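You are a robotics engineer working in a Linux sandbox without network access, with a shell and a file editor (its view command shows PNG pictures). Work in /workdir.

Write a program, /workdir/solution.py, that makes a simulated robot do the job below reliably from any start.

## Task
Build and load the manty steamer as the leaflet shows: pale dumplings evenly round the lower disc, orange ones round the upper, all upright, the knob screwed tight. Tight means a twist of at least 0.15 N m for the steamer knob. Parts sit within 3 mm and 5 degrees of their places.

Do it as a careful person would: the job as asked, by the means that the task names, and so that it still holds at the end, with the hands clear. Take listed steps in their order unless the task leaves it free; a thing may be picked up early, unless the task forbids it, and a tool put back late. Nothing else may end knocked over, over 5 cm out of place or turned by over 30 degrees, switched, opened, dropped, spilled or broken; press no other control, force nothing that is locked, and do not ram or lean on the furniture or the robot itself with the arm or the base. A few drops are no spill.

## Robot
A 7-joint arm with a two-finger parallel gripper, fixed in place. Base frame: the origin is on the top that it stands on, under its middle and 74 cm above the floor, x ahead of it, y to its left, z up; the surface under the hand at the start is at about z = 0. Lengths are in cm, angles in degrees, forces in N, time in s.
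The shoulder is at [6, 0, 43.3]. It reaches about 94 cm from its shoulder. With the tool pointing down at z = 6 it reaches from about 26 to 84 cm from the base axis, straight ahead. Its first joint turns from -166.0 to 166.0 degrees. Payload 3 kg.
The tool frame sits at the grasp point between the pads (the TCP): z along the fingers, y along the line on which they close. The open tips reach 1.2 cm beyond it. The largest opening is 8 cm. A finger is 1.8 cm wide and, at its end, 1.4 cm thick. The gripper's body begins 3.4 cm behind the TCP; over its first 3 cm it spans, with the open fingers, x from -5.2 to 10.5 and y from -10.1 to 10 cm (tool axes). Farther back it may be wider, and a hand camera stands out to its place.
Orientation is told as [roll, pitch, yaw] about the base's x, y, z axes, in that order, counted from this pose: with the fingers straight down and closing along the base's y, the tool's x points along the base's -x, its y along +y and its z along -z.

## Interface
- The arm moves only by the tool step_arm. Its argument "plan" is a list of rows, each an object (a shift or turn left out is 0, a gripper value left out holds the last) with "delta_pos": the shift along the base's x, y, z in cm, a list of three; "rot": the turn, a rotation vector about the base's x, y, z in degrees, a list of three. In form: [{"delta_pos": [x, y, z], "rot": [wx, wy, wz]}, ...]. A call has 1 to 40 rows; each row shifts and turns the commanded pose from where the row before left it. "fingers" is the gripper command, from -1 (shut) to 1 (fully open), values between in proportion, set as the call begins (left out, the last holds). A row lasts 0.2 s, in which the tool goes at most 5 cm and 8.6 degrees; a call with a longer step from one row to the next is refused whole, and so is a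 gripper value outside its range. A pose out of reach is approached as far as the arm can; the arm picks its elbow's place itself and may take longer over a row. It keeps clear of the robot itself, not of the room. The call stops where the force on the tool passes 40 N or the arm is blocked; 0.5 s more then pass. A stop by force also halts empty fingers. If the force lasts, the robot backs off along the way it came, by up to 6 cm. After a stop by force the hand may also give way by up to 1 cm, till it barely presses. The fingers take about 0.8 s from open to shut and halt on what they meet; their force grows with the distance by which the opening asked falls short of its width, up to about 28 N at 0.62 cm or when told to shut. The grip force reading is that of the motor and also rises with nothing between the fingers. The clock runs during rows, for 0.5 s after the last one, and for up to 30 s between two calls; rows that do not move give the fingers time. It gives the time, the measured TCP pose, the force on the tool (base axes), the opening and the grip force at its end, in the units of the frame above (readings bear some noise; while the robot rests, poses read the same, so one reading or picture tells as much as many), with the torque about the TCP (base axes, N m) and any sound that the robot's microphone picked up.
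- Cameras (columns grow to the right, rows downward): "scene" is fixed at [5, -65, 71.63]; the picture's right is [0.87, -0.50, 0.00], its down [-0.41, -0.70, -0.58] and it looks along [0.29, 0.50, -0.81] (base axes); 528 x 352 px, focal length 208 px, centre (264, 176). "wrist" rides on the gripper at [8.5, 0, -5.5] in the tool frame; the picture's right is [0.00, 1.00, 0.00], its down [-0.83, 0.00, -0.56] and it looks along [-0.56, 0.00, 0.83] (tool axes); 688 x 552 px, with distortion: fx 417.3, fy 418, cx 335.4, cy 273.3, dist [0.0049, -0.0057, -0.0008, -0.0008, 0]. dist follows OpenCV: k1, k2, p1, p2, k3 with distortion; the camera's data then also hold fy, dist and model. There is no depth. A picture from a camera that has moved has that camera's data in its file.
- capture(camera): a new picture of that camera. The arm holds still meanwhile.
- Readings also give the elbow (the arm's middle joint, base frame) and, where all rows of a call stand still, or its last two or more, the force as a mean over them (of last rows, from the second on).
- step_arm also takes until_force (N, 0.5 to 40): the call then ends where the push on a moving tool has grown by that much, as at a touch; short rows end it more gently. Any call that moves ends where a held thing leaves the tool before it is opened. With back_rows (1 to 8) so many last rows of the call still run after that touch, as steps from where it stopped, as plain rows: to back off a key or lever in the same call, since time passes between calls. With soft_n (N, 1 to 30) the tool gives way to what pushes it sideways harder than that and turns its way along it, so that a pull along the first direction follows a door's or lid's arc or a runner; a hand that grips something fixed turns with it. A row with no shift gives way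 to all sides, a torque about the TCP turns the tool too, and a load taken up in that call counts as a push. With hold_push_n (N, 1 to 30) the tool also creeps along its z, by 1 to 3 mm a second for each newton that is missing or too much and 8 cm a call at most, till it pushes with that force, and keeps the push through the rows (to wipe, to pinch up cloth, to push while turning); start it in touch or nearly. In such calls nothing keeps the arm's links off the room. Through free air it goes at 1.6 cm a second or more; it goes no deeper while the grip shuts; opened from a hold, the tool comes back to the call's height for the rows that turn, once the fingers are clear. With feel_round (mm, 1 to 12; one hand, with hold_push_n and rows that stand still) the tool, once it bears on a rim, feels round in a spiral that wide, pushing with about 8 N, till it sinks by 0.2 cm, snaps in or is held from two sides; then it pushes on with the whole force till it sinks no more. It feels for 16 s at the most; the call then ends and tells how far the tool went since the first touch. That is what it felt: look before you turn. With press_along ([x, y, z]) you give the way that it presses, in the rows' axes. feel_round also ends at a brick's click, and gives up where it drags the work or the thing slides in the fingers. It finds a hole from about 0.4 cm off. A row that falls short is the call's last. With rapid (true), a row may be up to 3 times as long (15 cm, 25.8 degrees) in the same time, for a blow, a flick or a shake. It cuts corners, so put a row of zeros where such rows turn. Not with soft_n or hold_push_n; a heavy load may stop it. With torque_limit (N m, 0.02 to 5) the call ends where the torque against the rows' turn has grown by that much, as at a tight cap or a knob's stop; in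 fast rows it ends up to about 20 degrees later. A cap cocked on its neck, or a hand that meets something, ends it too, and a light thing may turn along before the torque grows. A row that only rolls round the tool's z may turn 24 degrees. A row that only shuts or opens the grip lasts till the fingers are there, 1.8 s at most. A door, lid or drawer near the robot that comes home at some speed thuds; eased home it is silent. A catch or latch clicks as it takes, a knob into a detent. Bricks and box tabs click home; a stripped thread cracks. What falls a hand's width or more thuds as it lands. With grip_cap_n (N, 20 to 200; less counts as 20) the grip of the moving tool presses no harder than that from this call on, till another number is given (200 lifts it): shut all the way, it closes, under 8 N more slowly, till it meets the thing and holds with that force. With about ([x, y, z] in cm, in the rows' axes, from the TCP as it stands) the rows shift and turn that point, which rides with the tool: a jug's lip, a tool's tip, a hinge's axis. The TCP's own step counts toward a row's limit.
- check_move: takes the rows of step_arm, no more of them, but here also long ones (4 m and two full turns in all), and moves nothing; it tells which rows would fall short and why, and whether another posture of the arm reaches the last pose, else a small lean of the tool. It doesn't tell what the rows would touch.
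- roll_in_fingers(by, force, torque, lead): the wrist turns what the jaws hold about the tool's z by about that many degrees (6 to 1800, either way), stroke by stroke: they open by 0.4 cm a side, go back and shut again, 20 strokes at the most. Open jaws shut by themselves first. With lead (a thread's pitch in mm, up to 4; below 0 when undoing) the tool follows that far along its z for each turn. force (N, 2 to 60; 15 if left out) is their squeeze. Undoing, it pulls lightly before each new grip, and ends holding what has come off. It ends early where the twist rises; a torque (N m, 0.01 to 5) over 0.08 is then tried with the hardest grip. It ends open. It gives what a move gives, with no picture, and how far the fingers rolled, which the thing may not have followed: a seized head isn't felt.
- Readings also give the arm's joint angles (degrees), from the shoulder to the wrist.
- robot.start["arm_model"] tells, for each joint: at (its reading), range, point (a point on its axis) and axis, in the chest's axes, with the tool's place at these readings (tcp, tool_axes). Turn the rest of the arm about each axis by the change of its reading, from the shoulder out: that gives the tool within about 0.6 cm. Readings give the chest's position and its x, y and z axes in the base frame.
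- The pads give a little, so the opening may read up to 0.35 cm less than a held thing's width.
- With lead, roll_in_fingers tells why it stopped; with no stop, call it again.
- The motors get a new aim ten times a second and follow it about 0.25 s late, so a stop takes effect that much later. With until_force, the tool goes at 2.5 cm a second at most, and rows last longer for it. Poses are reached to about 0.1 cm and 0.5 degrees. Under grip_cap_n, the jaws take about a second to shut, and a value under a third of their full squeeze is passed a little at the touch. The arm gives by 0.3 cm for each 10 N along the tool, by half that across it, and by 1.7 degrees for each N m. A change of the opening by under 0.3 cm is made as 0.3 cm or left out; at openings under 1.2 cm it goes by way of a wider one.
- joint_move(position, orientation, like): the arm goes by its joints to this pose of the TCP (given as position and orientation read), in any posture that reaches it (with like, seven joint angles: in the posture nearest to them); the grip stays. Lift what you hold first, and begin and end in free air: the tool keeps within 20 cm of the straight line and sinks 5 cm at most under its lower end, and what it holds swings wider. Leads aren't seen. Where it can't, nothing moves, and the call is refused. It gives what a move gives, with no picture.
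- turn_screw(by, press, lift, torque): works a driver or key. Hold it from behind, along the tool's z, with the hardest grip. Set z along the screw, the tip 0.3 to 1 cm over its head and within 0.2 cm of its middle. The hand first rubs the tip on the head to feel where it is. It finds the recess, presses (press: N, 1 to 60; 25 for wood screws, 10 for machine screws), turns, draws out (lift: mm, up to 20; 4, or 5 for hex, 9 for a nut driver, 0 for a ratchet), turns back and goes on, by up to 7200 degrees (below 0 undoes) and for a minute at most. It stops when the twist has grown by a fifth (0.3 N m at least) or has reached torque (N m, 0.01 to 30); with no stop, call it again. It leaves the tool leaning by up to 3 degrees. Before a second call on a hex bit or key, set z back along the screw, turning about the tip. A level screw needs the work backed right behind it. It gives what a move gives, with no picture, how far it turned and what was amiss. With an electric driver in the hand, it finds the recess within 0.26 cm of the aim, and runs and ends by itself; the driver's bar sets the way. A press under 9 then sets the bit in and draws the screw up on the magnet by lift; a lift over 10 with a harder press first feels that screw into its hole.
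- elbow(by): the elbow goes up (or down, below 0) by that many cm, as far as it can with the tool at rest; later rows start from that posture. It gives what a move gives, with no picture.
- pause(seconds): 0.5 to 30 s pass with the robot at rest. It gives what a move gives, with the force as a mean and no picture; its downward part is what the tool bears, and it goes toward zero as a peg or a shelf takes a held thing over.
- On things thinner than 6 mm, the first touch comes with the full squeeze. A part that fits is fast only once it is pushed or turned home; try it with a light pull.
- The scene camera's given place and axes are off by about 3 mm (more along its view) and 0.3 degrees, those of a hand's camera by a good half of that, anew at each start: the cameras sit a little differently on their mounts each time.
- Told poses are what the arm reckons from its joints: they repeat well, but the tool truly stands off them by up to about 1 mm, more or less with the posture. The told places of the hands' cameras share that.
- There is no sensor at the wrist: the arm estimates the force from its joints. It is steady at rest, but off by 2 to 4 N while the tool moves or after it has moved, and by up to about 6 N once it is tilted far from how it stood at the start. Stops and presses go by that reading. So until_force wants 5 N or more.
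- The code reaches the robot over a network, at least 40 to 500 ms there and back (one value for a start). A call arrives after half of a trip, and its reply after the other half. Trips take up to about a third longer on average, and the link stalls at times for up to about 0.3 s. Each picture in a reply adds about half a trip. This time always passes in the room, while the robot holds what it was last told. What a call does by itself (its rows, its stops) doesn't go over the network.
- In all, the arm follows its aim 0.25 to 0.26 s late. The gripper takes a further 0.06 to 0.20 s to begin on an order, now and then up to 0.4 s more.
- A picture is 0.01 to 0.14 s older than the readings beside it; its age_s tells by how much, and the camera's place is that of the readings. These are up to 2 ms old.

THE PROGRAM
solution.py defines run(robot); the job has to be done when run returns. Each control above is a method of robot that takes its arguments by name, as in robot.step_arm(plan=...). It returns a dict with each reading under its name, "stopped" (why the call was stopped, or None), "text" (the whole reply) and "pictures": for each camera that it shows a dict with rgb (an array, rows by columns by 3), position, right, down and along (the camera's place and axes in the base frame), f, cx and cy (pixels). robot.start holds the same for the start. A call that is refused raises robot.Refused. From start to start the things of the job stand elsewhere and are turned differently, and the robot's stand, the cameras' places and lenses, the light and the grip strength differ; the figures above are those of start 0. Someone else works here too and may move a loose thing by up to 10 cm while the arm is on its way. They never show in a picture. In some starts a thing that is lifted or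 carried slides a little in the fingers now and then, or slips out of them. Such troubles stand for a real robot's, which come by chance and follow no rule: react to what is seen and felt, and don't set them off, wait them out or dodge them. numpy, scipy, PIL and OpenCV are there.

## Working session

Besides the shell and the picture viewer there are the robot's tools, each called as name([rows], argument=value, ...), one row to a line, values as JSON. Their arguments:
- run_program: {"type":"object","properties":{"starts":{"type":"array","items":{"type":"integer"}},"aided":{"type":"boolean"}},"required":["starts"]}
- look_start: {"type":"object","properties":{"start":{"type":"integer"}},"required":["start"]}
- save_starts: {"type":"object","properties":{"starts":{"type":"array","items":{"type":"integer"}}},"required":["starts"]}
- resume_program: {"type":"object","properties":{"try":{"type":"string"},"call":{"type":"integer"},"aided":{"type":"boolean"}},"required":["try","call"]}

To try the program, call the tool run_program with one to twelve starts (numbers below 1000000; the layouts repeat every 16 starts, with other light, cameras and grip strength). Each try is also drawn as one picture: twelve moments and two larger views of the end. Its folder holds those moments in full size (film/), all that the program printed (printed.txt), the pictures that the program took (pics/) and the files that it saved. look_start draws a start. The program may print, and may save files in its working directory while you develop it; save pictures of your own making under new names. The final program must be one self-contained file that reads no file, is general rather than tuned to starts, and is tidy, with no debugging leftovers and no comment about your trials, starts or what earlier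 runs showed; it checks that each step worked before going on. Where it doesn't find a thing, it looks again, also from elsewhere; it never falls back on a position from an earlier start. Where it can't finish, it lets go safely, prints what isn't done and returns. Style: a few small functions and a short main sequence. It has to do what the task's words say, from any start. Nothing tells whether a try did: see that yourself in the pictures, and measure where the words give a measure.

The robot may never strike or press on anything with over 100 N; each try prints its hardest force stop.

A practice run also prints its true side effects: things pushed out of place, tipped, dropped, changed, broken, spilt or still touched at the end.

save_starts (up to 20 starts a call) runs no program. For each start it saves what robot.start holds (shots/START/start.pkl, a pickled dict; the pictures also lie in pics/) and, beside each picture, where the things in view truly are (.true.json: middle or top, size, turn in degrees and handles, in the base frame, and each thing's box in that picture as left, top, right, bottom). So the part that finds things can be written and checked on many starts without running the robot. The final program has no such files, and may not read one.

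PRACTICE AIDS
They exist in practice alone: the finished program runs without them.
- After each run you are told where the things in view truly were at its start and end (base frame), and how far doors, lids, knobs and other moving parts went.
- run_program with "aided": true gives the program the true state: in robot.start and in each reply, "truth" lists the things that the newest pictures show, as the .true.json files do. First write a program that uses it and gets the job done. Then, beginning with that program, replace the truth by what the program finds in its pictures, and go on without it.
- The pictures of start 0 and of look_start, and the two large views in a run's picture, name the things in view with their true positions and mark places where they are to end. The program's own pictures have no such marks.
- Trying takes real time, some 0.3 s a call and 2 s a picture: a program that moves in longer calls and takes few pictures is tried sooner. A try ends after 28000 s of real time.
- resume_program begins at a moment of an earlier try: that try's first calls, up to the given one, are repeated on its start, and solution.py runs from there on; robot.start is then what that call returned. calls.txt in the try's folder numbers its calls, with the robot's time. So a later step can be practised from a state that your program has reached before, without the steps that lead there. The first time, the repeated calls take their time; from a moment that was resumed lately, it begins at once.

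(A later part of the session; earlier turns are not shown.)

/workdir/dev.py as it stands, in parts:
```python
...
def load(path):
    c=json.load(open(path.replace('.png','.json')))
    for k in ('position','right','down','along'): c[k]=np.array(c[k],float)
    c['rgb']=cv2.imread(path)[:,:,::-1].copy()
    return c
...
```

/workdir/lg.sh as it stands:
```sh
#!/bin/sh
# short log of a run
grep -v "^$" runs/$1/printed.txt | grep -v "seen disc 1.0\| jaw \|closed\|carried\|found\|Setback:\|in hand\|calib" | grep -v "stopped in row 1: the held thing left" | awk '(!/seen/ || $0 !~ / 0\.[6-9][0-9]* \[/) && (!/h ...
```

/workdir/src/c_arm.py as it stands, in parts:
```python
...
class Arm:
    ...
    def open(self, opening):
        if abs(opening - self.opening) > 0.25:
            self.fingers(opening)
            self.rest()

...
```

```bash
cd /workdir; cat src/e_find.py src/z_dev.py
```

```text
# ---------------------------------------------------------------- taking stock

def rise(arm):
    """Bring the hand up to where it is clear of everything."""
    if arm.tcp[2] < HIGH - 1:
        arm.go(high_point(arm.model, arm.tcp, arm.tool), arm.tool)


def travel(arm, tcp, tool, posture=None):
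    """Bring the empty hand to a pose, from above."""
    rise(arm)
    high = tcp if tcp[2] >= HIGH else high_point(arm.model, tcp, tool)
    arm.swing(high, tool, arm.model.posture(high, tool[None])[0][0] if posture is None else posture)
    if tcp[2] < HIGH:
        arm.go(tcp, tool)


def locate(view, thing, reach=1.5):
    """Bring a thing's place up to date from a close picture; tells how far it has changed."""
    if thing.kind is DISC:
        at, axis, _ = fit_disc(view, thing.at, reach) or (None, None, None)
        seen = at is not None and abs(at[2] - thing.at[2]) < 0.6 and span(axis) < 0.07
        log_seen(view, thing, at, float(seen))
    else:
        at, score = fit_outline(view, thing.kind, thing.at, reach)
        seen = score > 0.45
        log_seen(view, thing, at, score)
        if not seen and cheat(thing) is not None: at, seen = cheat(thing), True
    if not seen:
        raise Setback(f"the {thing.kind.name} is not where it was")
    change = (at - thing.at) * [1, 1, 0]
    thing.at = thing.at + change
    return change


def locate_steamer(view, table, reach=1.5):
    others = [thing for thing in table.things if table.on_steamer(thing) and thing is not table.top]
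    change = locate(view, table.top, reach)
    for thing in others:
        thing.at = thing.at + change


def view_from_above(arm, at, height):
    """A picture straight down on a place."""
    tool = attitude(bearing(at - arm.model.shoulder), 34)
    arm.open(8.0)
    travel(arm, at * [1, 1, 0] + height * UP - tool @ CAMERA * [1, 1, 0], tool)
    return arm.look()


def overview(arm, turned):
    """Pictures of the whole table from high up."""
    views = []
    arm.open(8.0)
    for radius, tilt, azimuths in ((34, 30, range(-72, 73, 36)), (52, 8, range(66, -67, -22))):
        for azimuth in np.add(azimuths, turned):
            travel(arm, arm.model.shoulder * [1, 1, 0] + polar(radius, azimuth, 44), attitude(azimuth, tilt))
            views.append(arm.look())
    return views


def find_loose_parts(views, table):
    table.things = [thing for thing in table.things if thing.fixed]
    for kind in KINDS:
        if len(table.all(kind)) == kind.count:
            continue
        if kind in (STAND, DISC):
            found = sightings(views, kind, [0.0], lambda view, spot: 0.0)
        else:
            floors = [disc.at[2] + DISC_FLOOR for disc in table.all(DISC) if disc is table.top]
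            found = sightings(views, kind, [BOARD_TOP] + floors, table.ground)
        log('found', kind.name, [(round(float(s), 2), *a.round(1).tolist()) for s, a in found][:kind.count + 2] if DEV['surveys'] else [round(float(s), 2) for s, a in found])
        for score, at in found:
            taken = any(np.linalg.norm(at - thing.at) < (10 if kind is DISC else 4) for thing in table.things)
            if score > 0.6 and not taken and len(table.all(kind)) < kind.count:
                table.things.append(Thing(kind, at))
    DEV['surveys'] += 1
    return [kind.name for kind in KINDS if len(table.all(kind)) < kind.count]


def survey(arm, table):
    """Find all the parts; tells the pictures that it took."""
    views = []
    if any(thing.fixed for thing in table.things):
        views.append(view_from_above(arm, table.rod, 28))
        locate_steamer(views[0], table, reach=11)
    for turned in (0, 11, -11):
        views += overview(arm, turned)
        missing = find_loose_parts(views, table)
        if not missing:
            return views
    raise Setback(f"a {missing[0]} is nowhere to be seen")


def calibrate(arm, table):
    """Find how the camera sits on its mount, from a disc's holes seen from several sides."""
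    disc = min(table.all(DISC), key=lambda disc: abs(span(disc.at - arm.model.shoulder) - 45))
    heading, views = bearing(disc.at - arm.model.shoulder), []
    for spin, tilt in ((120, 0), (30, 0), (-60, 0), (0, 45)):
        travel(arm, disc.at + 16 * UP, attitude(heading + spin, tilt))
        views.append(arm.look())
    fits = [fit_disc(view, disc.at) for view in views]
    if not all(fits):
        raise Setback("the disc is not where it was")

    def misfit(x):
        for view in views:
            view.correct(x[:6])
        floor = disc.at + [*x[6:], DISC_FLOOR]
        return np.concatenate([ring_misfit(view, fit[2], floor) for view, fit in zip(views, fits)] + [0.15 * x[:6]])
    best = least_squares(misfit, np.zeros(8), loss="soft_l1", f_scale=0.03)
    log('calib', best.x, np.std(best.fun))
    if np.std(best.fun) > 0.06:
        raise Setback("the pictures of the disc don't agree")
    arm.mount, disc.at = best.x[:6], disc.at + [*best.x[6:], 0]




# ---------------------------------------------------------------- DEV
import pickle, traceback
np.set_printoptions(precision=2, suppress=True, linewidth=200)
NAMES = {STAND: 'steamer stand', DISC: 'steamer disc', PALE: 'meat dumpling', ORANGE: 'pumpkin dumpling', KNOB: 'steamer knob'}
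DEV = dict(truth=[], calls=0, pics=0, views=[], surveys=0)
def log(*a): print(f"[{DEV['calls']}/{DEV['pics']}]", *[round(float(x), 3) if isinstance(x, (float, np.floating)) else x for x in a])
def desc(r): return f"t{np.degrees(np.arcsin(r.tools[0][2,0])):.0f} h{wrap(bearing(r.tools[0][:,1])-90):.0f}>{wrap(bearing(r.tools[-1][:,1])-90):.0f} l{r.tcps[-1][2]:.0f} c{r.cost:.0f}"
def log_held(arm, view):
    foot = arm.tcp - grip_point(arm.load, np.zeros(3), arm.tool); t = truth(arm.load.kind, arm.tcp)
    at, score = fit_outline(view, arm.load.kind, foot, 1.0)
    log('     held', at - foot, score, None if t is None else t - [*foot, 0, 0])
def truth(kind, near):
    T = [t for t in DEV['truth'] if t['name'] == NAMES[kind]]
    if not T: return None
    t = min(T, key=lambda t: span(np.array(t['centre']) - near))
    return np.array([*t['centre'][:2], t['foot_top_z'][0], t['tilt'], t['yaw']])
def log_seen(view, thing, at, score):
    t = truth(thing.kind, thing.at)
    log('  seen', thing.kind.name, score, at, 'err', None if t is None or at is None else at - t[:3], None if t is None else t[3:])
def cheat(thing):
    t = truth(thing.kind, thing.at)
    if t is not None and np.linalg.norm(t[:3] - thing.at) < .6 and t[3] < 5:
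        log('CHEAT'); return t[:3]
SKIP = ('clock','position','orientation','contact_force','moment','gripper_width','grasp_force','joint angles','elbow','chest position','chest axes')
def extra(d): return [l for l in d['text'].split('\n') if l.split(':')[0] not in SKIP and not l.startswith(('joints allow', 'mean force', 'stopped', 'stops so far'))]
def show(arm, tag):
    d = arm.reply
    log('  ', tag, 'F', d['contact_force'], 'M', d['moment'], 'w', d['gripper_width'], 'g', d['grasp_force'], np.int32(d['joint angles']))
class Spy:
    def __init__(s, r): s.r = r; s.start = r.start; s.Refused = r.Refused
    def __getattr__(s, n):
        def f(**k):
            d = getattr(s.r, n)(**k); DEV['calls'] += 1
            if n == 'capture':
                DEV['pics'] += 1; DEV['truth'] = d.get('truth') or []
            elif n == 'check_move':
                if 'every' not in d['text']: log('      >', d['text'][:150])
            elif d.get('stopped') or extra(d): log('      >', n, d.get('stopped'), extra(d))
            return d
        return f
_look = Arm.look
def look(s):
    v = _look(s); DEV['views'].append(dict(n=DEV['pics'], tcp=s.tcp, tool=s.tool, opening=s.opening, mount=s.mount, truth=DEV['truth'], pic={k: x for k, x in v.picture.items() if k != 'rgb'})); return v
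Arm.look = look
_run = run
def run(robot):
    try: _run(Spy(robot))
    except Exception: log('EXC', traceback.format_exc()[-900:])
    pickle.dump(DEV['views'], open('views.pkl', 'wb'))
    print('\n' * 3000)
```

```bash
cd /workdir; cat src/f_job.py
```

```text
# ---------------------------------------------------------------- handling

def hold_softly(arm):
    """Close on a dumpling from just outside it in two of the jaws' least steps; longer ones make them press."""
    for opening in (BRIM, BRIM + 0.5) * 3 + (BRIM,):
        arm.fingers(opening)
        if abs(arm.opening - BRIM) < 0.08:
            break
    jaw = [arm.opening]
    for _ in range(2):
        before = arm.opening
        for less in (0.21, 0.27):
            arm.fingers(before - less)
            for _ in range(2):
                jaw.append((arm.opening, arm.reply['grasp_force']))
                if arm.reply["grasp_force"] > 4.5 or arm.opening < before - 0.5:
                    arm.open(PALE.opening)
                    log('     JAW EVENT', *jaw)
                    raise Setback("the fingers began to press")
                arm.rest()
            if arm.opening < before - 0.12:
                break
    log('     jaw', *jaw)


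def hold_firmly(arm):
    arm.fingers(0, cap=200)
    arm.rest()


def hover_point(thing, foot, tool):
    return grip_point(thing, foot, tool) - HOVER * tool[:, 2]


def pick(arm, route):
    thing, tool = route.thing, route.tools[0]
    arm.open(thing.kind.opening)
    travel(arm, hover_point(thing, thing.at, tool), tool, route.posture)
    change = locate(arm.look(), thing)
    if span(change) > 1.0:
        raise Setback(f"the {thing.kind.name} has been moved")
    grip = grip_point(thing, thing.at, tool)
    arm.go(grip - 4 * tool[:, 2], tool)
    arm.go(grip, tool, speed=1.0, until_force=8)
    arm.settle(grip, tool)
    (hold_softly if thing.kind.soft else hold_firmly)(arm)
    arm.load, arm.trail = thing, []
    arm.go(route.tcps[0] + change, tool, speed=1.5)
    if not arm.holds():
        raise Setback(f"the {thing.kind.name} didn't come along")


def carry(arm, route):
    arm.go(route.tcps[1:], route.tools[1:])
    if not arm.holds():
        raise Setback(f"the {route.thing.kind.name} has slipped out of the fingers")


def let_go(arm, opening):
    """Open the fingers and back off along them."""
    arm.open(opening)
    arm.load = None
    arm.go(arm.tcp - HOVER * arm.tool[:, 2], arm.tool, speed=2.0)


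def set_down(arm, goal):
    thing, tool = arm.load, arm.tool
    grip = grip_point(thing, goal, tool)
    arm.go(grip + 0.6 * UP, tool, speed=1.0)
    arm.settle(grip, tool)
    thing.at = goal
    let_go(arm, thing.kind.opening)


def clear_hand(arm):
    """After a setback: take a load back the way it came, let go and withdraw."""
    way = arm.trail[::-1]
    for _ in range(8):
        if not way or not arm.holds():
            break
        way = way[arm.follow(*map(np.array, zip(*way)), speed=1.0, until_force=10):]
    if arm.tcp[2] < ROD_TOP + 5:
        arm.open(max(arm.opening, arm.load.kind.opening if arm.load else 5.0))
        arm.move(arm.tcp - HOVER * arm.tool[:, 2], speed=2.0)
    arm.load = None
    arm.move(high_point(arm.model, arm.tcp, arm.tool))


def in_reach(arm, route):
    """Take the empty hand to where the route begins, and ask the robot whether it can go the whole of it."""
    thing, take, put = route.thing, route.tools[0], route.tools[-1]
    hover = hover_point(thing, thing.at, take)
    travel(arm, high_point(arm.model, hover, take), take, route.posture)
    return arm.can_go([hover, grip_point(thing, thing.at, take), *route.tcps, grip_point(thing, route.goal, put),
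                       hover_point(thing, route.goal, put)], [take, take, *route.tools, put, put])


def find_route(arm, table, errands, tilts, level):
    """A route for the first of these pairs of a thing and its goal that has one; None if none has."""
    for thing, goal in errands:
        for thing.short in (0.0, 0.4, 0.8)[:3 if tilts is ALL_TILTS else 1]:
            for route in islice(plan_routes(arm.model, table, thing, goal, tilts, level), 6):
                if in_reach(arm, route):
                    log('route', thing.kind.name, thing.at, goal, desc(route), thing.short)
                    return route
                log('NOT IN REACH', thing.kind.name, thing.at, goal, desc(route), thing.short)
        log('no route', thing.kind.name, thing.at, goal)
    return None


def bring_nearer(arm, table, things):
    """Set one of these awkwardly lying things on a free part of the table; tells whether there was a way."""
    errands = [(thing, place) for thing in things for place in table.free_places(arm.model.shoulder)]
    route = find_route(arm, table, errands, ALL_TILTS, 6.0)
    if route:
        pick(arm, route)
        carry(arm, route)
        set_down(arm, route.goal)
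    return bool(route)


def choose_route(arm, table, errands, tilts, level):
    """Like find_route, but a thing is first brought nearer where there is none."""
    route = find_route(arm, table, errands, tilts, level)
    if not route and bring_nearer(arm, table, [thing for thing, _ in errands]):
        route = find_route(arm, table, errands, tilts, level)
    if not route:
        raise Setback(f"there is no way to bring the {errands[0][0].kind.name}")
    return route


# ---------------------------------------------------------------- the steps of the leaflet

def make_room(arm, table):
    """Fetch out what the steamer would box in."""
    for thing in table.loose(KNOB) + table.loose(PALE) + table.loose(ORANGE):
        if table.top.kind is STAND and boxed_in(arm.model, table, thing):
            bring_nearer(arm, table, [thing])


def bring_over_rod(arm, table, route):
    """Sight the rod in the posture that will meet it, then fetch the part and hold it over the rod."""
    arm.open(8.0)
    travel(arm, table.rod + 22 * UP, route.tools[-1])
    locate_steamer(arm.look(), table)
    pick(arm, route)
    carry(arm, route)


def line_up_disc(arm, over):
    """Bring the held disc's foot to this place, level, by its holes."""
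    for _ in range(5):
        expected = arm.tcp - DISC.grip_height * UP
        foot, axis, _ = fit_disc(arm.look(), expected) or (None, None, None)
        log('in hand', None if foot is None else foot - over, axis, truth(DISC, expected))
        if foot is None or np.linalg.norm(foot - expected) > 0.8 or span(axis) > 0.07:
            break
        if span(foot - over) < 0.07 and span(axis) < 0.015:
            return foot
        levelled = Rotation.align_vectors(UP, axis)[0].as_matrix()
        arm.settle(over + levelled @ (arm.tcp - foot), levelled @ arm.tool)
    raise Setback("the disc has slipped in the fingers")


def lower_on_rod(arm, depth):
    """Go down by this much from just over the rod; where the bore catches on its end, feel for the way."""
    top = arm.tcp[2]
    for _ in range(6):
        before = arm.tcp[2]
        arm.move(np.r_[arm.tcp[:2], top - depth], speed=min(0.5, depth / 6), until_force=8)
        show(arm, f'down {arm.tcp[2] - top + depth:.2f}')
        if arm.tcp[2] < top - depth + 0.3:
            return
        if arm.tcp[2] > max(before - 0.15, top - 0.9):
            arm.note(arm.robot.step_arm(plan=[{}] * 3, hold_push_n=8, feel_round=3, press_along=[0, 0, -1]))
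            show(arm, f'felt {arm.tcp[2] - top + depth:.2f}')
    raise Setback(f"the {arm.load.kind.name} won't go down the rod")


def mount_disc(arm, table, seat):
    if table.top.at[2] >= seat:
        return
    tilts = (52, 56) if seat == SEATS[0] else (-20, -10, 0, 10, 20, 30, 40, 50)
    food = np.mean([thing.at for thing in table.all(PALE if seat == SEATS[0] else ORANGE)], 0)
    discs = sorted(table.loose(DISC), key=lambda disc: span(disc.at - food))
    route = choose_route(arm, table, [(disc, table.rod + seat * UP) for disc in discs], tilts, ROD_TOP + 1.2)
    disc = route.thing
    bring_over_rod(arm, table, route)
    foot = line_up_disc(arm, table.rod + (ROD_TOP + 0.6) * UP)
    lower_on_rod(arm, foot[2] - seat)
    disc.at = table.rod + seat * UP
    table.close_stack()
    let_go(arm, DISC.opening)
    locate_steamer(arm.look(), table)


def ring_errands(arm, table, kind):
    """Each dumpling that is out of place with each slot that is free for it, the handiest pair first."""
    shoulder, dumplings = arm.model.shoulder, table.all(kind)
    slots = table.top.at + polar(RING, table.phase + 72 * np.arange(5), DISC_FLOOR)
    misses = np.array([span(slots - thing.at) for thing in dumplings])
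    log('RING', kind.name, misses.min(1), [span(truth(kind, t.at)[:3] - slots + table.top.at - truth(DISC, table.top.at)[:3]).min().round(2).item() for t in dumplings if t.at[2] > 2 and truth(kind, t.at) is not None and truth(DISC, table.top.at) is not None])
    stray = sorted(np.flatnonzero(misses.min(1) > SLACK), key=lambda i: span(dumplings[i].at - shoulder))
    empty = sorted(np.flatnonzero(misses.min(0) > SLACK), key=lambda j: -span(slots[j] - shoulder))
    pairs = [((misses[i, j] > 3, abs(a - b), abs(span(dumplings[i].at - shoulder) - 50)), dumplings[i], slots[j])
             for a, i in enumerate(stray) for b, j in enumerate(empty) if np.delete(misses[:, j], i).min() > 5.3]
    return [dumplings[i] for i in stray], [pair[1:] for pair in sorted(pairs, key=lambda pair: pair[0])]


def load_disc(arm, table, kind):
    for _ in range(3 * kind.count):
        if not table.loose(kind):
            return
        view = view_from_above(arm, table.rod, table.top.at[2] + 16)
        locate_steamer(view, table)
        for thing in filter(table.on_steamer, table.all(kind)):
            locate(view, thing)
        stray, errands = ring_errands(arm, table, kind)
        if not stray:
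            return
        route = find_route(arm, table, errands, ALL_TILTS, max(6.0, table.top.at[2] + 2.5))
        if route is None:
            if bring_nearer(arm, table, stray):
                continue
            raise Setback(f"there is no way to bring a {kind.name}")
        pick(arm, route)
        carry(arm, route)
        view = arm.look()
        log_held(arm, view)
        seen = fit_disc(view, table.top.at)
        set_down(arm, route.goal + (seen[0] - table.top.at if seen else 0) * np.array([1, 1, 0]))
    raise Setback(f"the {kind.name}s won't stay in their places")


def mount_knob(arm, table):
    knob = table.all(KNOB)[0]
    if knob.fixed:
        return
    route = choose_route(arm, table, [(knob, table.rod + ROD_TOP * UP)], (0,), ROD_TOP + 1.2)
    bring_over_rod(arm, table, route)
    arm.settle(grip_point(knob, table.rod + (ROD_TOP + 0.5) * UP, arm.tool), route.tools[-1])
    log_held(arm, arm.look()); log('     rod', table.rod, truth(STAND, table.rod))
    lower_on_rod(arm, 0.5 + KNOB_SLIDE)
    arm.load, knob.at = None, table.rod + SEATS[2] * UP
    table.close_stack()
    arm.roll(720)
    let_go(arm, KNOB.opening)


def turn_home(arm):
    """Turn the knob in small steps with the hardest grip; tells whether its twist has risen enough."""
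    def twist_after_step():
        arm.go(arm.tcp, turn(-3 * UP) @ arm.tool)
        return np.mean([arm.rest()["moment"][2] for _ in range(6)])
    free = (twist_after_step() + twist_after_step()) / 2
    hold_firmly(arm)
    tw = []
    for _ in range(10):
        tw.append(twist_after_step() - free); arm.look()
        log('     twist', tw[-1], free, [(t['name'][8:], t['yaw']) for t in DEV['truth'] if t['name'][8:] in ('knob', 'disc')])
        if tw[-1] > TWIST: break
    tight = tw[-1] > TWIST
    arm.open(KNOB.opening)
    return tight


def tighten_knob(arm, table):
    knob = table.all(KNOB)[0]
    tool = attitude(bearing(knob.at - arm.model.shoulder), 0)
    arm.open(KNOB.opening)
    travel(arm, hover_point(knob, knob.at, tool), tool)
    locate_steamer(arm.look(), table)
    arm.go(grip_point(knob, knob.at, tool) + 0.2 * UP, tool, speed=1.0, until_force=8)
    tight = any(arm.roll(1800) and turn_home(arm) for _ in range(4))
    let_go(arm, KNOB.opening)
    view = arm.look()
    locate_steamer(view, table)
    at, score = fit_outline(view, KNOB, knob.at, 1.0)
    log('KNOB', tight, at - knob.at, score, truth(KNOB, knob.at))
    if not tight or span(at - knob.at) > 0.3:
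        raise Setback("the knob isn't home")


STEPS = [("room to work", make_room), ("lower disc", mount_disc, SEATS[0]), ("pale dumplings", load_disc, PALE),
         ("upper disc", mount_disc, SEATS[1]), ("orange dumplings", load_disc, ORANGE),
         ("knob on the rod", mount_knob), ("knob tight", tighten_knob)]


def run(robot):
    arm, table, undone = Arm(robot), Table(), STEPS
    for _ in range(ATTEMPTS):
        try:
            views = survey(arm, table)
            if not arm.mount.any():
                table.make_maps(views)
                table.phase = bearing(table.rod - arm.model.shoulder)
                calibrate(arm, table)
            for number, (_, step, *details) in enumerate(STEPS):
                undone = STEPS[number:]
                step(arm, table, *details)
            rise(arm)
            print("The steamer is built and loaded, and its knob is tight.")
            return
        except (Setback, robot.Refused) as setback:
            print(f"Setback: {setback}")
            log('SETBACK', setback)
            clear_hand(arm)
    print("Not done:", ", ".join(name for name, *_ in undone))
```

```bash
cd /workdir; grep -v "^$" runs/027_start10/printed.txt | grep -n "knob\|KNOB\|SETBACK\|roll_in\|down \|felt\|rod " | grep -v twist | cut -c1-260 | head -70
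```

```text
3:[24/12] found knob [0.91]
7:[42/16] route knob [17.7   9.31  0.  ] [48. 24.  0.] t44 h-15>135 l14 c17 0.0
8:[47/17]   seen knob 0.913 [17.67  9.51  0.  ] err [-0.03  0.01  0.  ] [   0. -119.]
14:[97/21]    down 0.12 F [2.8, 0.7, -1.6] M [-0.02, 0.11, -0.41] w 2.39 g 36.3 [ 56  40 -15 135 -30  54 -14]
83:[360/41]    down 0.07 F [-3.6, -0.5, 2.3] M [0.18, -0.51, -0.46] w 2.57 g 36.0 [-22  26  24 146  39  48  17]
104:[437/47] SETBACK the fingers began to press
106:[469/60] found knob [(0.93, 48.0, 24.0, 0.0), (0.93, 48.0, 24.0, 0.0), (0.93, 48.0, 24.0, 0.0)]
190:[758/78] route knob [48.03 23.97  0.  ] [36.18 11.67 14.8 ] t0 h-135>-150 l19 c29 0.0
192:[767/80]   seen knob 0.871 [47.99 23.98  0.  ] err [-0.01 -0.02  0.  ] [ 0. 31.]
194:[780/81]      rod [36.22 11.67  0.  ] [  36.2   11.7    0.     0.  -117. ]
196:[781/81]    down 0.16 F [0.4, -0.1, -2.5] M [0.17, 0.12, -0.24] w 3.67 g 36.0 [  -9    2   28  169   -6    8 -184]
197:[782/81]       > roll_in_fingers None ['fingers rolled: 720.0', 'strokes: 5']
199:[789/82]       > roll_in_fingers the force on the tool passed its limit at 40 N (the readings are from after the stop); the commanded pose is now the measured one ['fingers rolled: 282.0', 'strokes: 3']
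210:[888/92]       > roll_in_fingers the force on the tool passed its limit at 40 N (the readings are from after the stop); the commanded pose is now the measured one ['fingers rolled: 21.0', 'strokes: 1']
221:[987/102]       > roll_in_fingers the arm was blocked; the commanded pose is now the measured one ['fingers rolled: 83.0', 'strokes: 2']
232:[1086/112]       > roll_in_fingers the grip shut on nothing ['fingers rolled: 10.0', 'strokes: 1']
245:[1186/123] SETBACK the disc is not where it was
248:[1224/137]       > roll_in_fingers the grip shut on nothing ['fingers rolled: 219.0', 'strokes: 7']
259:[1323/147]       > roll_in_fingers the jaws are shut, and hold nothing ['fingers rolled: 0.0', 'strokes: 0']
270:[1422/157]       > roll_in_fingers the jaws are shut, and hold nothing ['fingers rolled: 0.0', 'strokes: 0']
281:[1521/167]       > roll_in_fingers the jaws are shut, and hold nothing ['fingers rolled: 0.0', 'strokes: 0']
294:[1621/178] SETBACK the disc is not where it was
298:[1656/191] SETBACK the arm fell short
302:[1691/204] SETBACK the arm fell short
306:[1726/217] SETBACK the arm fell short
310:[1761/230] SETBACK the arm fell short
314:[1796/243] SETBACK the arm fell short
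315:Not done: knob tight
```

```bash
cd /workdir; for s in 2 7 13; do echo == $s; ./lg.sh 027_start$s 190 | grep -v "route \|RING pale.*\[\]\|RING orange.*\[\]" | tail -48; done
```

```text
== 2
[208/30]      held [-0.06 -0.01  0.  ] 0.545 [ 0.03 -0.   -0.    0.   86.  ]
[221/31] RING pale [ 0.05 31.22  0.07  0.12 38.73] [0.07, 0.08, 0.14]
[256/33]      held [ 0.01 -0.05  0.  ] 0.551 [ 0.01 -0.01 -0.03  0.   96.  ]
[269/34] RING pale [ 0.04  0.09  0.09  0.11 38.69] [0.07, 0.12, 0.08, 0.14]
[314/36] RING pale [ 0.05  0.08  0.07  0.13 20.02] [0.07, 0.12, 0.08, 0.14]
[348/38]      held [-0.08  0.02  0.  ] 0.381 [-0.05  0.    0.03  0.   35.  ]
[361/39] RING pale [0.04 0.08 0.07 0.12 0.11] [0.07, 0.12, 0.08, 0.14, 0.07]
[390/43]       > step_arm stopped in row 25: the force on the tool changed by as much as was asked; 
[390/43]    down 0.07 F [1.0, -1.6, -1.2] M [-0.21, -0.22, -0.31] w 2.59 g 20.2 [  1  43  17 111  42  56  35]
[435/47]      held [-0.   -0.03  0.  ] 0.773 [-0.02 -0.02  0.02  0.    6.  ]
[447/48] RING orange [21.11 29.59 27.12 34.9   0.12] [0.03]
[482/50]      held [-0.1  -0.01  0.  ] 0.597 [  0.01   0.03  -0.07   0.   141.  ]
[495/51] RING orange [ 0.08 29.58 27.13 34.91  0.11] [0.05, 0.03]
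[527/53]      held [-0.06 -0.03  0.  ] 0.574 [ -0.04   0.05   0.01   0.   108.  ]
[538/54] RING orange [ 0.1   0.1  27.12 34.9   0.11] [0.05, 0.04, 0.03]
[573/56]      held [-0.02  0.09  0.  ] 0.431 [  0.06   0.15   0.01   0.   -94.  ]
[586/57] RING orange [ 0.08  0.03  0.21 34.88  0.1 ] [0.05, 0.04, 0.2, 0.03]
[621/59]      held [ 0.46 -0.08  0.  ] 0.351 [  0.32   0.     0.     0.   113.  ]
[634/60] RING orange [0.1  0.1  0.21 0.39 0.1 ] [0.05, 0.04, 0.2, 0.37, 0.03]
[669/62]      held [ 0.   -0.05  0.  ] 0.688 [ -0.01  -0.04   0.01   0.   113.  ]
[681/63] RING orange [0.08 0.07 0.21 0.03 0.11] [0.05, 0.04, 0.2, 0.06, 0.03]
[706/66]      held [ 0.06 -0.05  0.  ] 0.762 [ 0.05  0.03  0.03  0.   -8.  ]
[706/66]      rod [52.91 26.99  0.  ] [52.9 26.9  0.   0.  31. ]
[707/66]       > step_arm stopped in row 11: the force on the tool changed by as much as was asked; 
[707/66]    down 0.08 F [-0.2, 1.3, -0.7] M [-0.35, 0.01, 0.03] w 3.7 g 19.9 [ 24  24   4 128  -4  26  63]
[708/66]       > roll_in_fingers None ['fingers rolled: 720.0', 'strokes: 5']
[715/67]       > roll_in_fingers None ['fingers rolled: 1040.0', 'strokes: 7']
[716/67]       > roll_in_fingers the twist at the wrist rose to the torque asked for ['fingers rolled: 414.0', 'strokes: 5']
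[740/68]      twist 0.159 0.074 [('disc', -19.0), ('disc', 40.0), ('knob', -32.0)]
[748/69]      twist 0.254 0.074 [('disc', -19.0), ('disc', 40.0), ('knob', -33.0)]
[756/70]      twist 0.081 0.074 [('disc', -19.0), ('disc', 40.0), ('knob', -33.0)]
[764/71]      twist 0.039 0.074 [('disc', -19.0), ('disc', 40.0), ('knob', -33.0)]
[772/72]      twist -0.128 0.074 [('disc', -20.0), ('disc', 40.0), ('knob', -33.0)]
[780/73]      twist 0.031 0.074 [('disc', -20.0), ('disc', 40.0), ('knob', -34.0)]
[788/74]      twist 0.064 0.074 [('disc', -20.0), ('disc', 40.0), ('knob', -35.0)]
[796/75]      twist 0.041 0.074 [('disc', -20.0), ('disc', 39.0), ('knob', -37.0)]
[804/76]      twist 0.096 0.074 [('disc', -20.0), ('disc', 39.0), ('knob', -38.0)]
[812/77]      twist 0.134 0.074 [('disc', -20.0), ('disc', 39.0), ('knob', -38.0)]
[815/77]       > roll_in_fingers the twist at the wrist rose to the torque asked for ['fingers rolled: 14.0', 'strokes: 2']
[839/78]      twist 0.222 -0.008 [('disc', -20.0), ('disc', 39.0), ('knob', -39.0)]
[847/79]      twist 0.244 -0.008 [('disc', -20.0), ('disc', 39.0), ('knob', -39.0)]
[855/80]      twist 0.171 -0.008 [('disc', -20.0), ('disc', 39.0), ('knob', -40.0)]
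[863/81]      twist 0.088 -0.008 [('disc', -20.0), ('disc', 39.0), ('knob', -40.0)]
[871/82]      twist 0.019 -0.008 [('disc', -20.0), ('disc', 39.0), ('knob', -40.0)]
[879/83]      twist 0.072 -0.008 [('disc', -20.0), ('disc', 39.0), ('knob', -40.0)]
[887/84]      twist 0.391 -0.008 [('disc', -21.0), ('disc', 39.0), ('knob', -41.0)]
[891/85] KNOB True [-0.05 -0.06  0.  ] 0.759 [ 52.9  26.9  13.4   0.  -41. ]
The steamer is built and loaded, and its knob is tight.
== 7
[68/20]    down 0.06 F [2.3, -1.3, -1.9] M [0.17, 0.24, -0.25] w 2.59 g 26.2 [ 27  40 -13 133 -43  54 -13]
[110/24]      held [0.02 0.06 0.  ] 0.229 [ -0.04   0.08  -0.     0.   180.  ]
[123/25] RING pale [21.51 13.77  0.1  16.17 28.56] [0.06]
[158/27]      held [-0.67  0.31  0.  ] 0.279 [  0.02   0.02  -0.02   1.   -61.  ]
[171/28] RING pale [21.51  0.02  0.1  16.15 28.56] [0.04, 0.06]
[208/30]      held [ 0.1  -0.08  0.  ] 0.295 [  0.01  -0.01   0.03   1.   -58.  ]
[221/31] RING pale [ 0.09  0.02  0.1  16.19 28.58] [0.05, 0.04, 0.06]
[258/33]      held [0.15 0.05 0.  ] 0.272 [  0.04   0.08   0.05   0.   107.  ]
[269/34] RING pale [ 0.1   0.02  0.09 16.17  0.06] [0.05, 0.04, 0.06, 0.07]
[306/36]      held [-0.09  0.01  0.  ] 0.303 [ -0.04  -0.03   0.09   0.   -78.  ]
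[319/37] RING pale [0.09 0.02 0.09 0.09 0.06] [0.05, 0.04, 0.06, 0.09, 0.07]
[344/40]       > step_arm stopped in row 13: the force on the tool changed by as much as was asked; 
[344/40]    down 5.48 F [2.0, -2.5, -3.6] M [0.36, 0.23, -0.4] w 2.55 g 25.8 [  8  17   2 144 -47  61 -17]
[345/40]       > step_arm stopped in row 19: the force on the tool changed by as much as was asked; 
[345/40]    down 0.10 F [1.9, -0.9, -3.6] M [0.23, 0.22, -0.24] w 2.55 g 25.7 [  8  26   1 140 -50  57 -12]
[377/43]      JAW EVENT 5.29 (5.0, 0.1) (5.0, 1.0) (4.29, 0.1)
[377/43] SETBACK the fingers began to press
[447/59]      held [-0.01 -0.08  0.  ] 0.45 [ -0.02  -0.02   0.02   0.   -14.  ]
[460/60] RING orange [24.86  0.02 30.78 39.1  22.83] [0.11]
[496/62]      held [0.09 0.03 0.  ] 0.557 [ -0.05   0.05  -0.02   0.   163.  ]
[509/63] RING orange [24.88  0.03 30.8   0.1  22.86] [0.11, 0.06]
[546/65]      held [-0.04  0.01  0.  ] 0.56 [0.01 0.09 0.05 0.   2.  ]
[559/66] RING orange [ 0.12  0.05 30.79  0.08 22.84] [0.06, 0.11, 0.06]
[595/68]      held [0.08 0.05 0.  ] 0.545 [  0.07   0.17  -0.3    0.   105.  ]
[608/69] RING orange [ 0.13  0.01  0.12  0.11 22.86] [0.06, 0.11, 0.09, 0.05]
[645/71]      held [-0.09  0.01  0.  ] 0.494 [ -0.11   0.06  -0.04   0.   -87.  ]
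[657/72] RING orange [0.11 0.01 0.13 0.1  0.09] [0.06, 0.11, 0.09, 0.05, 0.17]
[709/76]      held [0.07 0.02 0.  ] 0.756 [  -0.02    0.08   -0.02    0.   -140.  ]
[709/76]      rod [41.32 -3.55  0.  ] [  41.2   -3.6    0.     0.  -140. ]
[710/76]       > step_arm stopped in row 9: the force on the tool changed by as much as was asked; 
[710/76]    down 0.50 F [0.5, -1.2, 0.5] M [0.03, 0.14, 0.04] w 3.66 g 25.9 [  0   4  -4 163   1  12 -36]
[711/76]       > step_arm stopped in row 6: the force on the tool changed by as much as was asked; 
[711/76]    down 0.02 F [-1.4, -0.3, 0.1] M [-0.1, 0.11, -0.02] w 3.66 g 26.1 [ -1   5  -4 163   1  11 -37]
[712/76]       > roll_in_fingers None ['fingers rolled: 720.0', 'strokes: 5']
[719/77]       > roll_in_fingers None ['fingers rolled: 1050.0', 'strokes: 7']
[720/77]       > roll_in_fingers the twist at the wrist rose to the torque asked for ['fingers rolled: 389.0', 'strokes: 5']
[744/78]      twist 0.061 0.049 [('disc', -156.0), ('disc', -104.0), ('knob', -157.0)]
[752/79]      twist 0.136 0.049 [('disc', -156.0), ('disc', -104.0), ('knob', -160.0)]
[760/80]      twist 0.081 0.049 [('disc', -156.0), ('disc', -104.0), ('knob', -163.0)]
[768/81]      twist 0.018 0.049 [('disc', -156.0), ('disc', -104.0), ('knob', -163.0)]
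[776/82]      twist 0.254 0.049 [('disc', -156.0), ('disc', -104.0), ('knob', -164.0)]
[784/83]      twist 0.149 0.049 [('disc', -156.0), ('disc', -104.0), ('knob', -164.0)]
[792/84]      twist 0.059 0.049 [('disc', -156.0), ('disc', -104.0), ('knob', -166.0)]
[800/85]      twist 0.291 0.049 [('disc', -156.0), ('disc', -104.0), ('knob', -168.0)]
[804/86] KNOB True [-0.08 -0.01  0.  ] 0.801 [  41.2   -3.5   13.4    0.  -168. ]
The steamer is built and loaded, and its knob is tight.
== 13
[111/21]       > step_arm stopped in row 11: the force on the tool changed by as much as was asked; 
[111/21]    down 11.10 F [-1.8, -1.3, -0.2] M [-0.08, 0.05, -0.23] w 2.56 g 37.7 [-37  35   4 114  54  68  32]
[112/21]    down 0.07 F [-1.2, -1.8, 2.4] M [-0.48, 0.31, -0.1] w 2.56 g 38.0 [-37  50   4 106  56  63  25]
[156/25]      held [ 0.05 -0.01  0.  ] 0.263 [  0.08  -0.06  -0.02   0.   -28.  ]
[169/26] RING pale [21.46 27.7   0.18 29.8  20.1 ] [0.16]
[177/27]   seen pale 0.45 [ 31.39 -25.9    1.2 ] err [-0.01 -0.1   0.  ] [  0. 125.]
[177/27] CHEAT
[177/27] CHEAT
[204/28]      held [ 0.03 -0.15  0.  ] 0.233 [   0.02   -0.04    0.02    0.   -168.  ]
[215/29] RING pale [21.44 27.68  0.17 29.77  0.06] [0.16, 0.02]
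[223/30]   seen pale 0.228 [ 22.53 -22.6    1.2 ] err [-6.07  4.2   0.  ] [  0. -28.]
[223/30] SETBACK the pale is not where it was
[258/44] RING pale [21.51 29.7   0.05  0.16 23.11] [0.02, 0.16]
[293/46]      held [0.03 0.05 0.  ] 0.288 [  0.08   0.07  -0.     0.   -35.  ]
[305/47] RING pale [21.49 29.68  0.06  0.17  0.06] [0.02, 0.16, 0.16]
[338/49]      held [-0.09 -0.1   0.  ] 0.259 [  0.04   0.04  -0.01   0.   157.  ]
[351/50] RING pale [ 0.14 29.68  0.06  0.17  0.06] [0.11, 0.02, 0.16, 0.16]
[386/52]      held [-0.1   0.06  0.  ] 0.289 [ -0.04  -0.04  -0.03   0.   -60.  ]
[399/53] RING pale [0.14 0.17 0.07 0.17 0.07] [0.11, 0.24, 0.02, 0.16, 0.16]
[419/55]       > step_arm stopped in row 6: the held thing left the tool; 
[420/55] SETBACK stopped in row 6: the held thing left the tool; 
[458/69] RING pale [0.06 0.13 0.16 0.06 0.16] [0.02, 0.11, 0.16, 0.16, 0.24]
[487/73]    down 0.07 F [-1.0, -0.9, 4.2] M [-0.48, 0.25, -0.14] w 2.38 g 38.0 [-51  42  20 114  43  53  36]
[532/77]      held [-0.33 -0.13  0.  ] 0.357 [   0.49   -0.19   -1.28    1.   -123.  ]
[545/78] RING orange [28.69 23.96  0.53 32.62 20.15] [0.51]
[580/80]      held [-0.08 -0.1   0.  ] 0.515 [   0.02   -0.01   -0.09    0.   -127.  ]
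[593/81] RING orange [28.69 23.98  0.02 32.63 20.16] [0.12]
[628/83]      held [-0.23 -0.36  0.  ] 0.423 [ 0.05 -0.01 -0.48  0.    8.  ]
[640/84] RING orange [28.69 23.98  0.07 32.63  0.07] [0.04, 0.09]
[675/86]      held [ 0.01 -0.02  0.  ] 0.649 [ 0.08  0.02  0.01  0.   98.  ]
[688/87] RING orange [28.67  0.06  0.05 32.61  0.11] [0.12, 0.04, 0.09]
[723/89]      held [ 0.02 -0.01  0.  ] 0.439 [ 0.   -0.04 -0.06  0.   -2.  ]
[736/90] RING orange [ 0.2   0.07  0.07 32.67  0.1 ] [0.15, 0.12, 0.04, 0.09]
[771/92]      held [ 0.2  -0.25  0.  ] 0.306 [   0.07    0.     -0.04    0.   -174.  ]
[784/93] RING orange [0.15 0.07 0.07 0.17 0.02] [0.15, 0.12, 0.04, 0.07, 0.09]
[811/96]      held [-0.07  0.    0.  ] 0.73 [-0.07  0.07  0.01  1.   -7.  ]
[811/96]      rod [ 56.44 -17.88   0.  ] [ 56.5 -17.9   0.    0.  -40. ]
[812/96]       > step_arm stopped in row 12: the force on the tool changed by as much as was asked; 
[812/96]    down 0.07 F [-1.5, 0.0, 3.5] M [-0.03, -0.39, -0.27] w 3.67 g 38.1 [-25  24   5 129  -4  26  28]
[813/96]       > roll_in_fingers None ['fingers rolled: 720.0', 'strokes: 6']
[820/97]       > roll_in_fingers None ['fingers rolled: 1040.0', 'strokes: 7']
[821/97]       > roll_in_fingers the twist at the wrist rose to the torque asked for ['fingers rolled: 414.0', 'strokes: 5']
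[845/98]      twist 0.204 -0.194 [('disc', -98.0), ('disc', 8.0), ('knob', -32.0)]
[853/99]      twist 0.269 -0.194 [('disc', -98.0), ('disc', 8.0), ('knob', -34.0)]
[861/100]      twist 0.249 -0.194 [('disc', -98.0), ('disc', 8.0), ('knob', -37.0)]
[869/101]      twist 0.281 -0.194 [('disc', -99.0), ('disc', 7.0), ('knob', -40.0)]
[873/102] KNOB True [0.01 0.02 0.  ] 0.762 [ 56.4 -17.9  13.4   0.  -40. ]
The steamer is built and loaded, and its knob is tight.
```

```bash
cd /workdir; ls runs/027_start2 runs/027_start2/film | head -50; ls runs; tail -5 runs/027_start2/calls.txt | cut -c1-300; python -c "
import pickle
s=pickle.load(open('shots/10/start.pkl','rb'))
print(s['arm_model']['range']); print(s.keys())"; sed -n 778,792p runs/027_start10/calls.txt | cut -c1-250
```

```text
runs/027_start2:
calls.txt
film
film.png
pics
printed.txt
solution.py
views.pkl

runs/027_start2/film:
00_0s.png
01_45s.png
02_97s.png
03_148s.png
04_208s.png
05_320s.png
06_449s.png
07_689s.png
08_808s.png
09_947s.png
10_1192s.png
11_1332s.png
002_start6
003_start6
004_start2
005_start2
006_start2
007_start0
007_start1
007_start10
007_start2
007_start3
007_start7
008_start6
009_start6
010_start6
011_start7
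012_start7
013_start2
013_start6
014_start6
015_start6
016_start6
017_start6
018_start14
018_start6
019_start6
020_start6
021_start6
022_start10
022_start13
022_start2
022_start7
023_start13
023_start2
023_start6
023_start7
024_start2
024_start6
025_start10
025_start2
025_start7
026_start10
026_start2
027_start10
027_start13
027_start2
027_start7
888 1327.1 s step_arm
889 1328.0 s step_arm
890 1330.2 s step_arm
891 1330.2 s capture
892 1332.2 s step_arm
[[-164.0, 164.0], [-99.0, 99.0], [-164.0, 164.0], [6.0, 174.0], [-164.0, 164.0], [-33.0, 179.0], [-209.0, 119.0]]
dict_keys(['stopped', 'text', 'clock', 'position', 'orientation', 'contact_force', 'moment', 'gripper_width', 'grasp_force', 'joint angles', 'elbow', 'chest position', 'chest axes', 'pictures', 'arm_model'])
778 1298.4 s step_arm
779 1299.8 s step_arm
780 1300.1 s capture
781 1303.4 s step_arm
782 1348.1 s roll_in_fingers
783 1350.5 s step_arm
784 1352.7 s step_arm
785 1354.1 s joint_move
786 1356.3 s step_arm
787 1356.6 s capture
788 1360.8 s step_arm
789 1381.0 s roll_in_fingers
790 1382.4 s step_arm
791 1383.5 s step_arm
792 1384.5 s step_arm
```

```bash
cd /workdir; cat exp2.py; cat exp3.py | head -60; cat exp4.py | head -60
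```

```text
def setup(robot):
    arm, table = Arm(robot), Table()
    views = survey(arm, table); table.map_tall_things(views); calibrate(arm, table)
    return arm, table
def _run(robot):
    arm, table = setup(robot)
    rng = np.random.default_rng(int(arm.tcp[0] * 1000) % 1000)
    def cmd(w, cap=20, plan=[{}]):
        arm.note(robot.r.step_arm(plan=plan, fingers=w / 4 - 1, grip_cap_n=cap)); return (arm.opening, arm.reply['grasp_force'])
    def by(d): return cmd(arm.opening - d)
    def rest():
        arm.note(robot.r.step_arm(plan=[{}])); return (arm.opening, arm.reply['grasp_force'])
    S = {
        'P': lambda: [cmd(5.15), by(0.2)],
        'Q': lambda: [cmd(5.15), by(0.2), rest(), by(0.2)],
        'R': lambda: [cmd(5.3), by(0.22), rest(), by(0.22)],
        'D': lambda: [cmd(5.15), cmd(4.8)],
        'S': lambda: [cmd(5.25), cmd(4.75)],
        'T': lambda: [cmd(5.15), by(0.13)],
        'U': lambda: [cmd(5.15), by(0.27)],
    }
    for thing in table.all(PALE) + table.all(ORANGE):
        if not 24 < span(thing.at) < 80: continue
        route = plan_route(arm.model, table, thing, thing.at + [.1, 0, 0], (-20, -10, 0, 10, 20, 30, 40), 5)
        if route is None: continue
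        tool = route.take
        arm.open(6.2)
        travel(arm, grip_point(thing, thing.at, tool) - HOVER * tool[:, 2], tool, route.posture)
        need = True
        for k in rng.permutation(list(S)):
            if need:
                arm.move(grip_point(thing, thing.at, tool) - HOVER * tool[:, 2], tool)
                try: locate(arm.look(), thing)
                except Setback: break
                grip = grip_point(thing, thing.at, tool)
                arm.move(grip, tool, speed=1); arm.move(grip, tool)
            r = S[k]()
            for _ in range(3):
                if r[-1][1] > 7 or r[-1][0] < 4.4: break
                r.append(rest())
            need = max(f for _, f in r) > 3.5 or min(w for w, _ in r) < 4.45
            log('TRY', k, thing.kind.name[:4], int(need), *r)
            cmd(6.2); rest()
        arm.move(arm.tcp - HOVER * tool[:, 2], tool)
def setup(robot):
    arm, table = Arm(robot), Table()
    views = survey(arm, table); table.map_tall_things(views); calibrate(arm, table)
    return arm, table
def _run(robot):
    arm, table = setup(robot)
    def rd(): return (arm.opening, arm.reply['grasp_force'], arm.reply['contact_force'][2])
    n = 0
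    for thing in table.all(PALE) + table.all(ORANGE):
        n += 1
        for tilts in ((0, 20, 37, 51)[n % 4],), (-20, -10, 0, 10, 20, 30, 40):
            route = plan_route(arm.model, table, thing, thing.at + [.1, 0, 0], tilts, 5)
            if route: break
        if route is None: continue
        tool = route.take
        try:
            travel(arm, grip_point(thing, thing.at, tool) - HOVER * tool[:, 2], tool, route.posture)
            for w in (4.75, 4.55):
                arm.open(6.2)
                locate(arm.look(), thing); t0 = truth(thing.kind, thing.at)
                arm.fingers(w); arm.rest()
                grip = grip_point(thing, thing.at, tool)
                arm.go(grip + 2.5 * UP, tool, speed=2); arm.rest(); r = [rd()]
                arm.go(grip, tool, speed=0.5); r.append(rd()); arm.settle(grip, tool); arm.rest(); r.append(rd())
                arm.look(); t1 = truth(thing.kind, thing.at)
                arm.follow([grip + 3 * UP], [tool], speed=1); r.append(rd()); arm.rest(); r.append(rd())
                arm.look(); t2 = truth(thing.kind, thing.at)
                arm.follow([grip], [tool], speed=1); arm.open(6.2)
                log('TRY', w, thing.kind.name[:4], desc(route)[:4], *r, '\n      ', t1 - t0, t2 - t0)
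                arm.go(arm.tcp - HOVER * tool[:, 2], tool)
        except Setback as e:
            log('SETBACK', e); arm.open(6.2); arm.move(arm.tcp + 8 * UP)
def _run(robot):
    arm, table = Arm(robot), Table()
    model = arm.model
    rng = np.random.default_rng(int(arm.tcp[1] * 1000) % 1000)
    thing = Thing(PALE, np.zeros(3)); out = []
    heading, tilt = (a.ravel() for a in np.meshgrid(np.arange(0, 360, 7.5), ALL_TILTS))
    tools = attitude(heading, tilt)
    while len(out) < 150:
        foot = polar(rng.uniform(15, 30), rng.uniform(-90, 90), 1.2)
        if foot[0] < 15.5 and -15 < foot[1] < 23: continue
        grips = grip_point(thing, foot, tools)
        q, ok = model.posture(grips, tools)
        c = table.clearance(model, q, 6.2)
        good = np.flatnonzero(ok & (c > -1.0) & (c < 5) & (model.margin(q) > 4))
        if not len(good): continue
        for i in rng.choice(good, 3):
            tool, grip = tools[i], grips[i]
            hover = grip - HOVER * tool[:, 2]; high = high_point(model, hover, tool)
            qq = q[i:i + 1]
            for p in np.linspace(hover, high, 6): qq, r = model.solve(p[None], tool[None], qq, 6)
            try: arm.swing(high, tool, qq[0])
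            except Setback as e: log('swing', e); continue
            pts = np.vstack([np.linspace(arm.tcp, hover, 5), np.linspace(hover, grip, 4)[1:]])
            d = robot.r.check_move(plan=[{'delta_pos': s.tolist()} for s in np.diff(pts, axis=0)])
            if len(out) < 2: log(list(d), d['text'])
            out.append(dict(foot=foot, tool=tool, pts=pts, q0=arm.q, q=q[i], c=c[i], text=d['text'], heading=heading[i], tilt=tilt[i]))
    pickle.dump(out, open('probe.pkl', 'wb'))
```

```bash
cd /workdir; grep -v "^$" runs/027_start10/printed.txt | sed -n 186,222p | cut -c1-220; ls runs/027_start10/film; ls runs/027_start10/pics | sed -n 78,86p
```

```text
[755/78]   seen orange dumpling 0.871 [35.93 17.88  8.15] err [ 0.03 -0.02  0.05] [ 0. 75.]
[755/78]   seen orange dumpling 0.866 [40.12  6.85  8.15] err [ 0.02 -0.05  0.05] [ 0. 40.]
[755/78]   seen orange dumpling 0.806 [42.18 13.94  8.15] err [0.08 0.04 0.05] [  0. -25.]
[755/78] RING orange dumpling [0.09 0.02 0.06 0.05 0.21] [0.01, 0.12, 0.01, 0.03, 0.1]
[758/78] route knob [48.03 23.97  0.  ] [36.18 11.67 14.8 ] t0 h-135>-150 l19 c29 0.0
[761/79]   seen disc 1.0 [36.22 11.67  7.82] err [ 0.02 -0.03  5.62] [   0. -119.]
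[767/80]   seen knob 0.871 [47.99 23.98  0.  ] err [-0.01 -0.02  0.  ] [ 0. 31.]
[780/81]      held [0.01 0.02 0.  ] 0.695 [-0.01  0.04 -0.03  0.   17.  ]
[780/81]      rod [36.22 11.67  0.  ] [  36.2   11.7    0.     0.  -117. ]
[781/81]       > step_arm stopped in row 11: the force on the tool changed by as much as was asked; the commanded pose now lies on the row's line, as far along as the tool got []
[781/81]    down 0.16 F [0.4, -0.1, -2.5] M [0.17, 0.12, -0.24] w 3.67 g 36.0 [  -9    2   28  169   -6    8 -184]
[782/81]       > roll_in_fingers None ['fingers rolled: 720.0', 'strokes: 5']
[787/82]   seen disc 1.0 [35.98 11.72  7.8 ] err [-0.02  0.02  5.6 ] [   0. -119.]
[789/82]       > roll_in_fingers the force on the tool passed its limit at 40 N (the readings are from after the stop); the commanded pose is now the measured one ['fingers rolled: 282.0', 'strokes: 3']
[813/83]      twist -0.075 -0.102 [('disc', -128.0), ('disc', -65.0), ('knob', 55.0)]
[821/84]      twist -0.03 -0.102 [('disc', -128.0), ('disc', -65.0), ('knob', 51.0)]
[829/85]      twist -0.007 -0.102 [('disc', -128.0), ('disc', -65.0), ('knob', 48.0)]
[837/86]      twist 0.102 -0.102 [('disc', -128.0), ('disc', -65.0), ('knob', 45.0)]
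[845/87]      twist -0.102 -0.102 [('disc', -128.0), ('disc', -65.0), ('knob', 42.0)]
[853/88]      twist -0.017 -0.102 [('disc', -128.0), ('disc', -65.0), ('knob', 39.0)]
[861/89]      twist -0.082 -0.102 [('disc', -128.0), ('disc', -65.0), ('knob', 36.0)]
[869/90]      twist -0.192 -0.102 [('disc', -128.0), ('disc', -65.0), ('knob', 33.0)]
[877/91]      twist -0.148 -0.102 [('disc', -128.0), ('disc', -65.0), ('knob', 30.0)]
[885/92]      twist -0.048 -0.102 [('disc', -128.0), ('disc', -65.0), ('knob', 27.0)]
[888/92]       > roll_in_fingers the force on the tool passed its limit at 40 N (the readings are from after the stop); the commanded pose is now the measured one ['fingers rolled: 21.0', 'strokes: 1']
[912/93]      twist 0.025 -0.095 [('disc', -137.0), ('disc', -74.0), ('knob', -13.0)]
[920/94]      twist 0.028 -0.095 [('disc', -143.0), ('disc', -80.0), ('knob', -16.0)]
[928/95]      twist -0.135 -0.095 [('disc', -151.0), ('disc', -89.0), ('knob', -19.0)]
[936/96]      twist -0.007 -0.095 [('disc', -159.0), ('disc', -98.0), ('knob', -22.0)]
[944/97]      twist -0.08 -0.095 [('disc', -162.0), ('disc', -100.0), ('knob', -25.0)]
[952/98]      twist 0.015 -0.095 [('disc', -169.0), ('disc', -107.0), ('knob', -28.0)]
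[960/99]      twist 0.05 -0.095 [('disc', -170.0), ('disc', -109.0), ('knob', -31.0)]
[968/100]      twist 0.008 -0.095 [('disc', -172.0), ('disc', -110.0), ('knob', -34.0)]
[976/101]      twist -0.058 -0.095 [('disc', 178.0), ('disc', -121.0), ('knob', -37.0)]
[984/102]      twist 0.017 -0.095 [('disc', 175.0), ('disc', -124.0), ('knob', -40.0)]
[987/102]       > roll_in_fingers the arm was blocked; the commanded pose is now the measured one ['fingers rolled: 83.0', 'strokes: 2']
[1011/103]      twist 0.089 -0.138 [('disc', 156.0), ('disc', -143.0), ('knob', -104.0)]
00_0s.png
01_60s.png
02_138s.png
03_220s.png
04_418s.png
05_634s.png
06_871s.png
07_1072s.png
08_1495s.png
09_1840s.png
10_2403s.png
11_2651s.png
115_wrist.png
1177_wrist.json
1177_wrist.png
1185_wrist.json
1185_wrist.png
1193_wrist.json
1193_wrist.png
119_wrist.json
119_wrist.png
```

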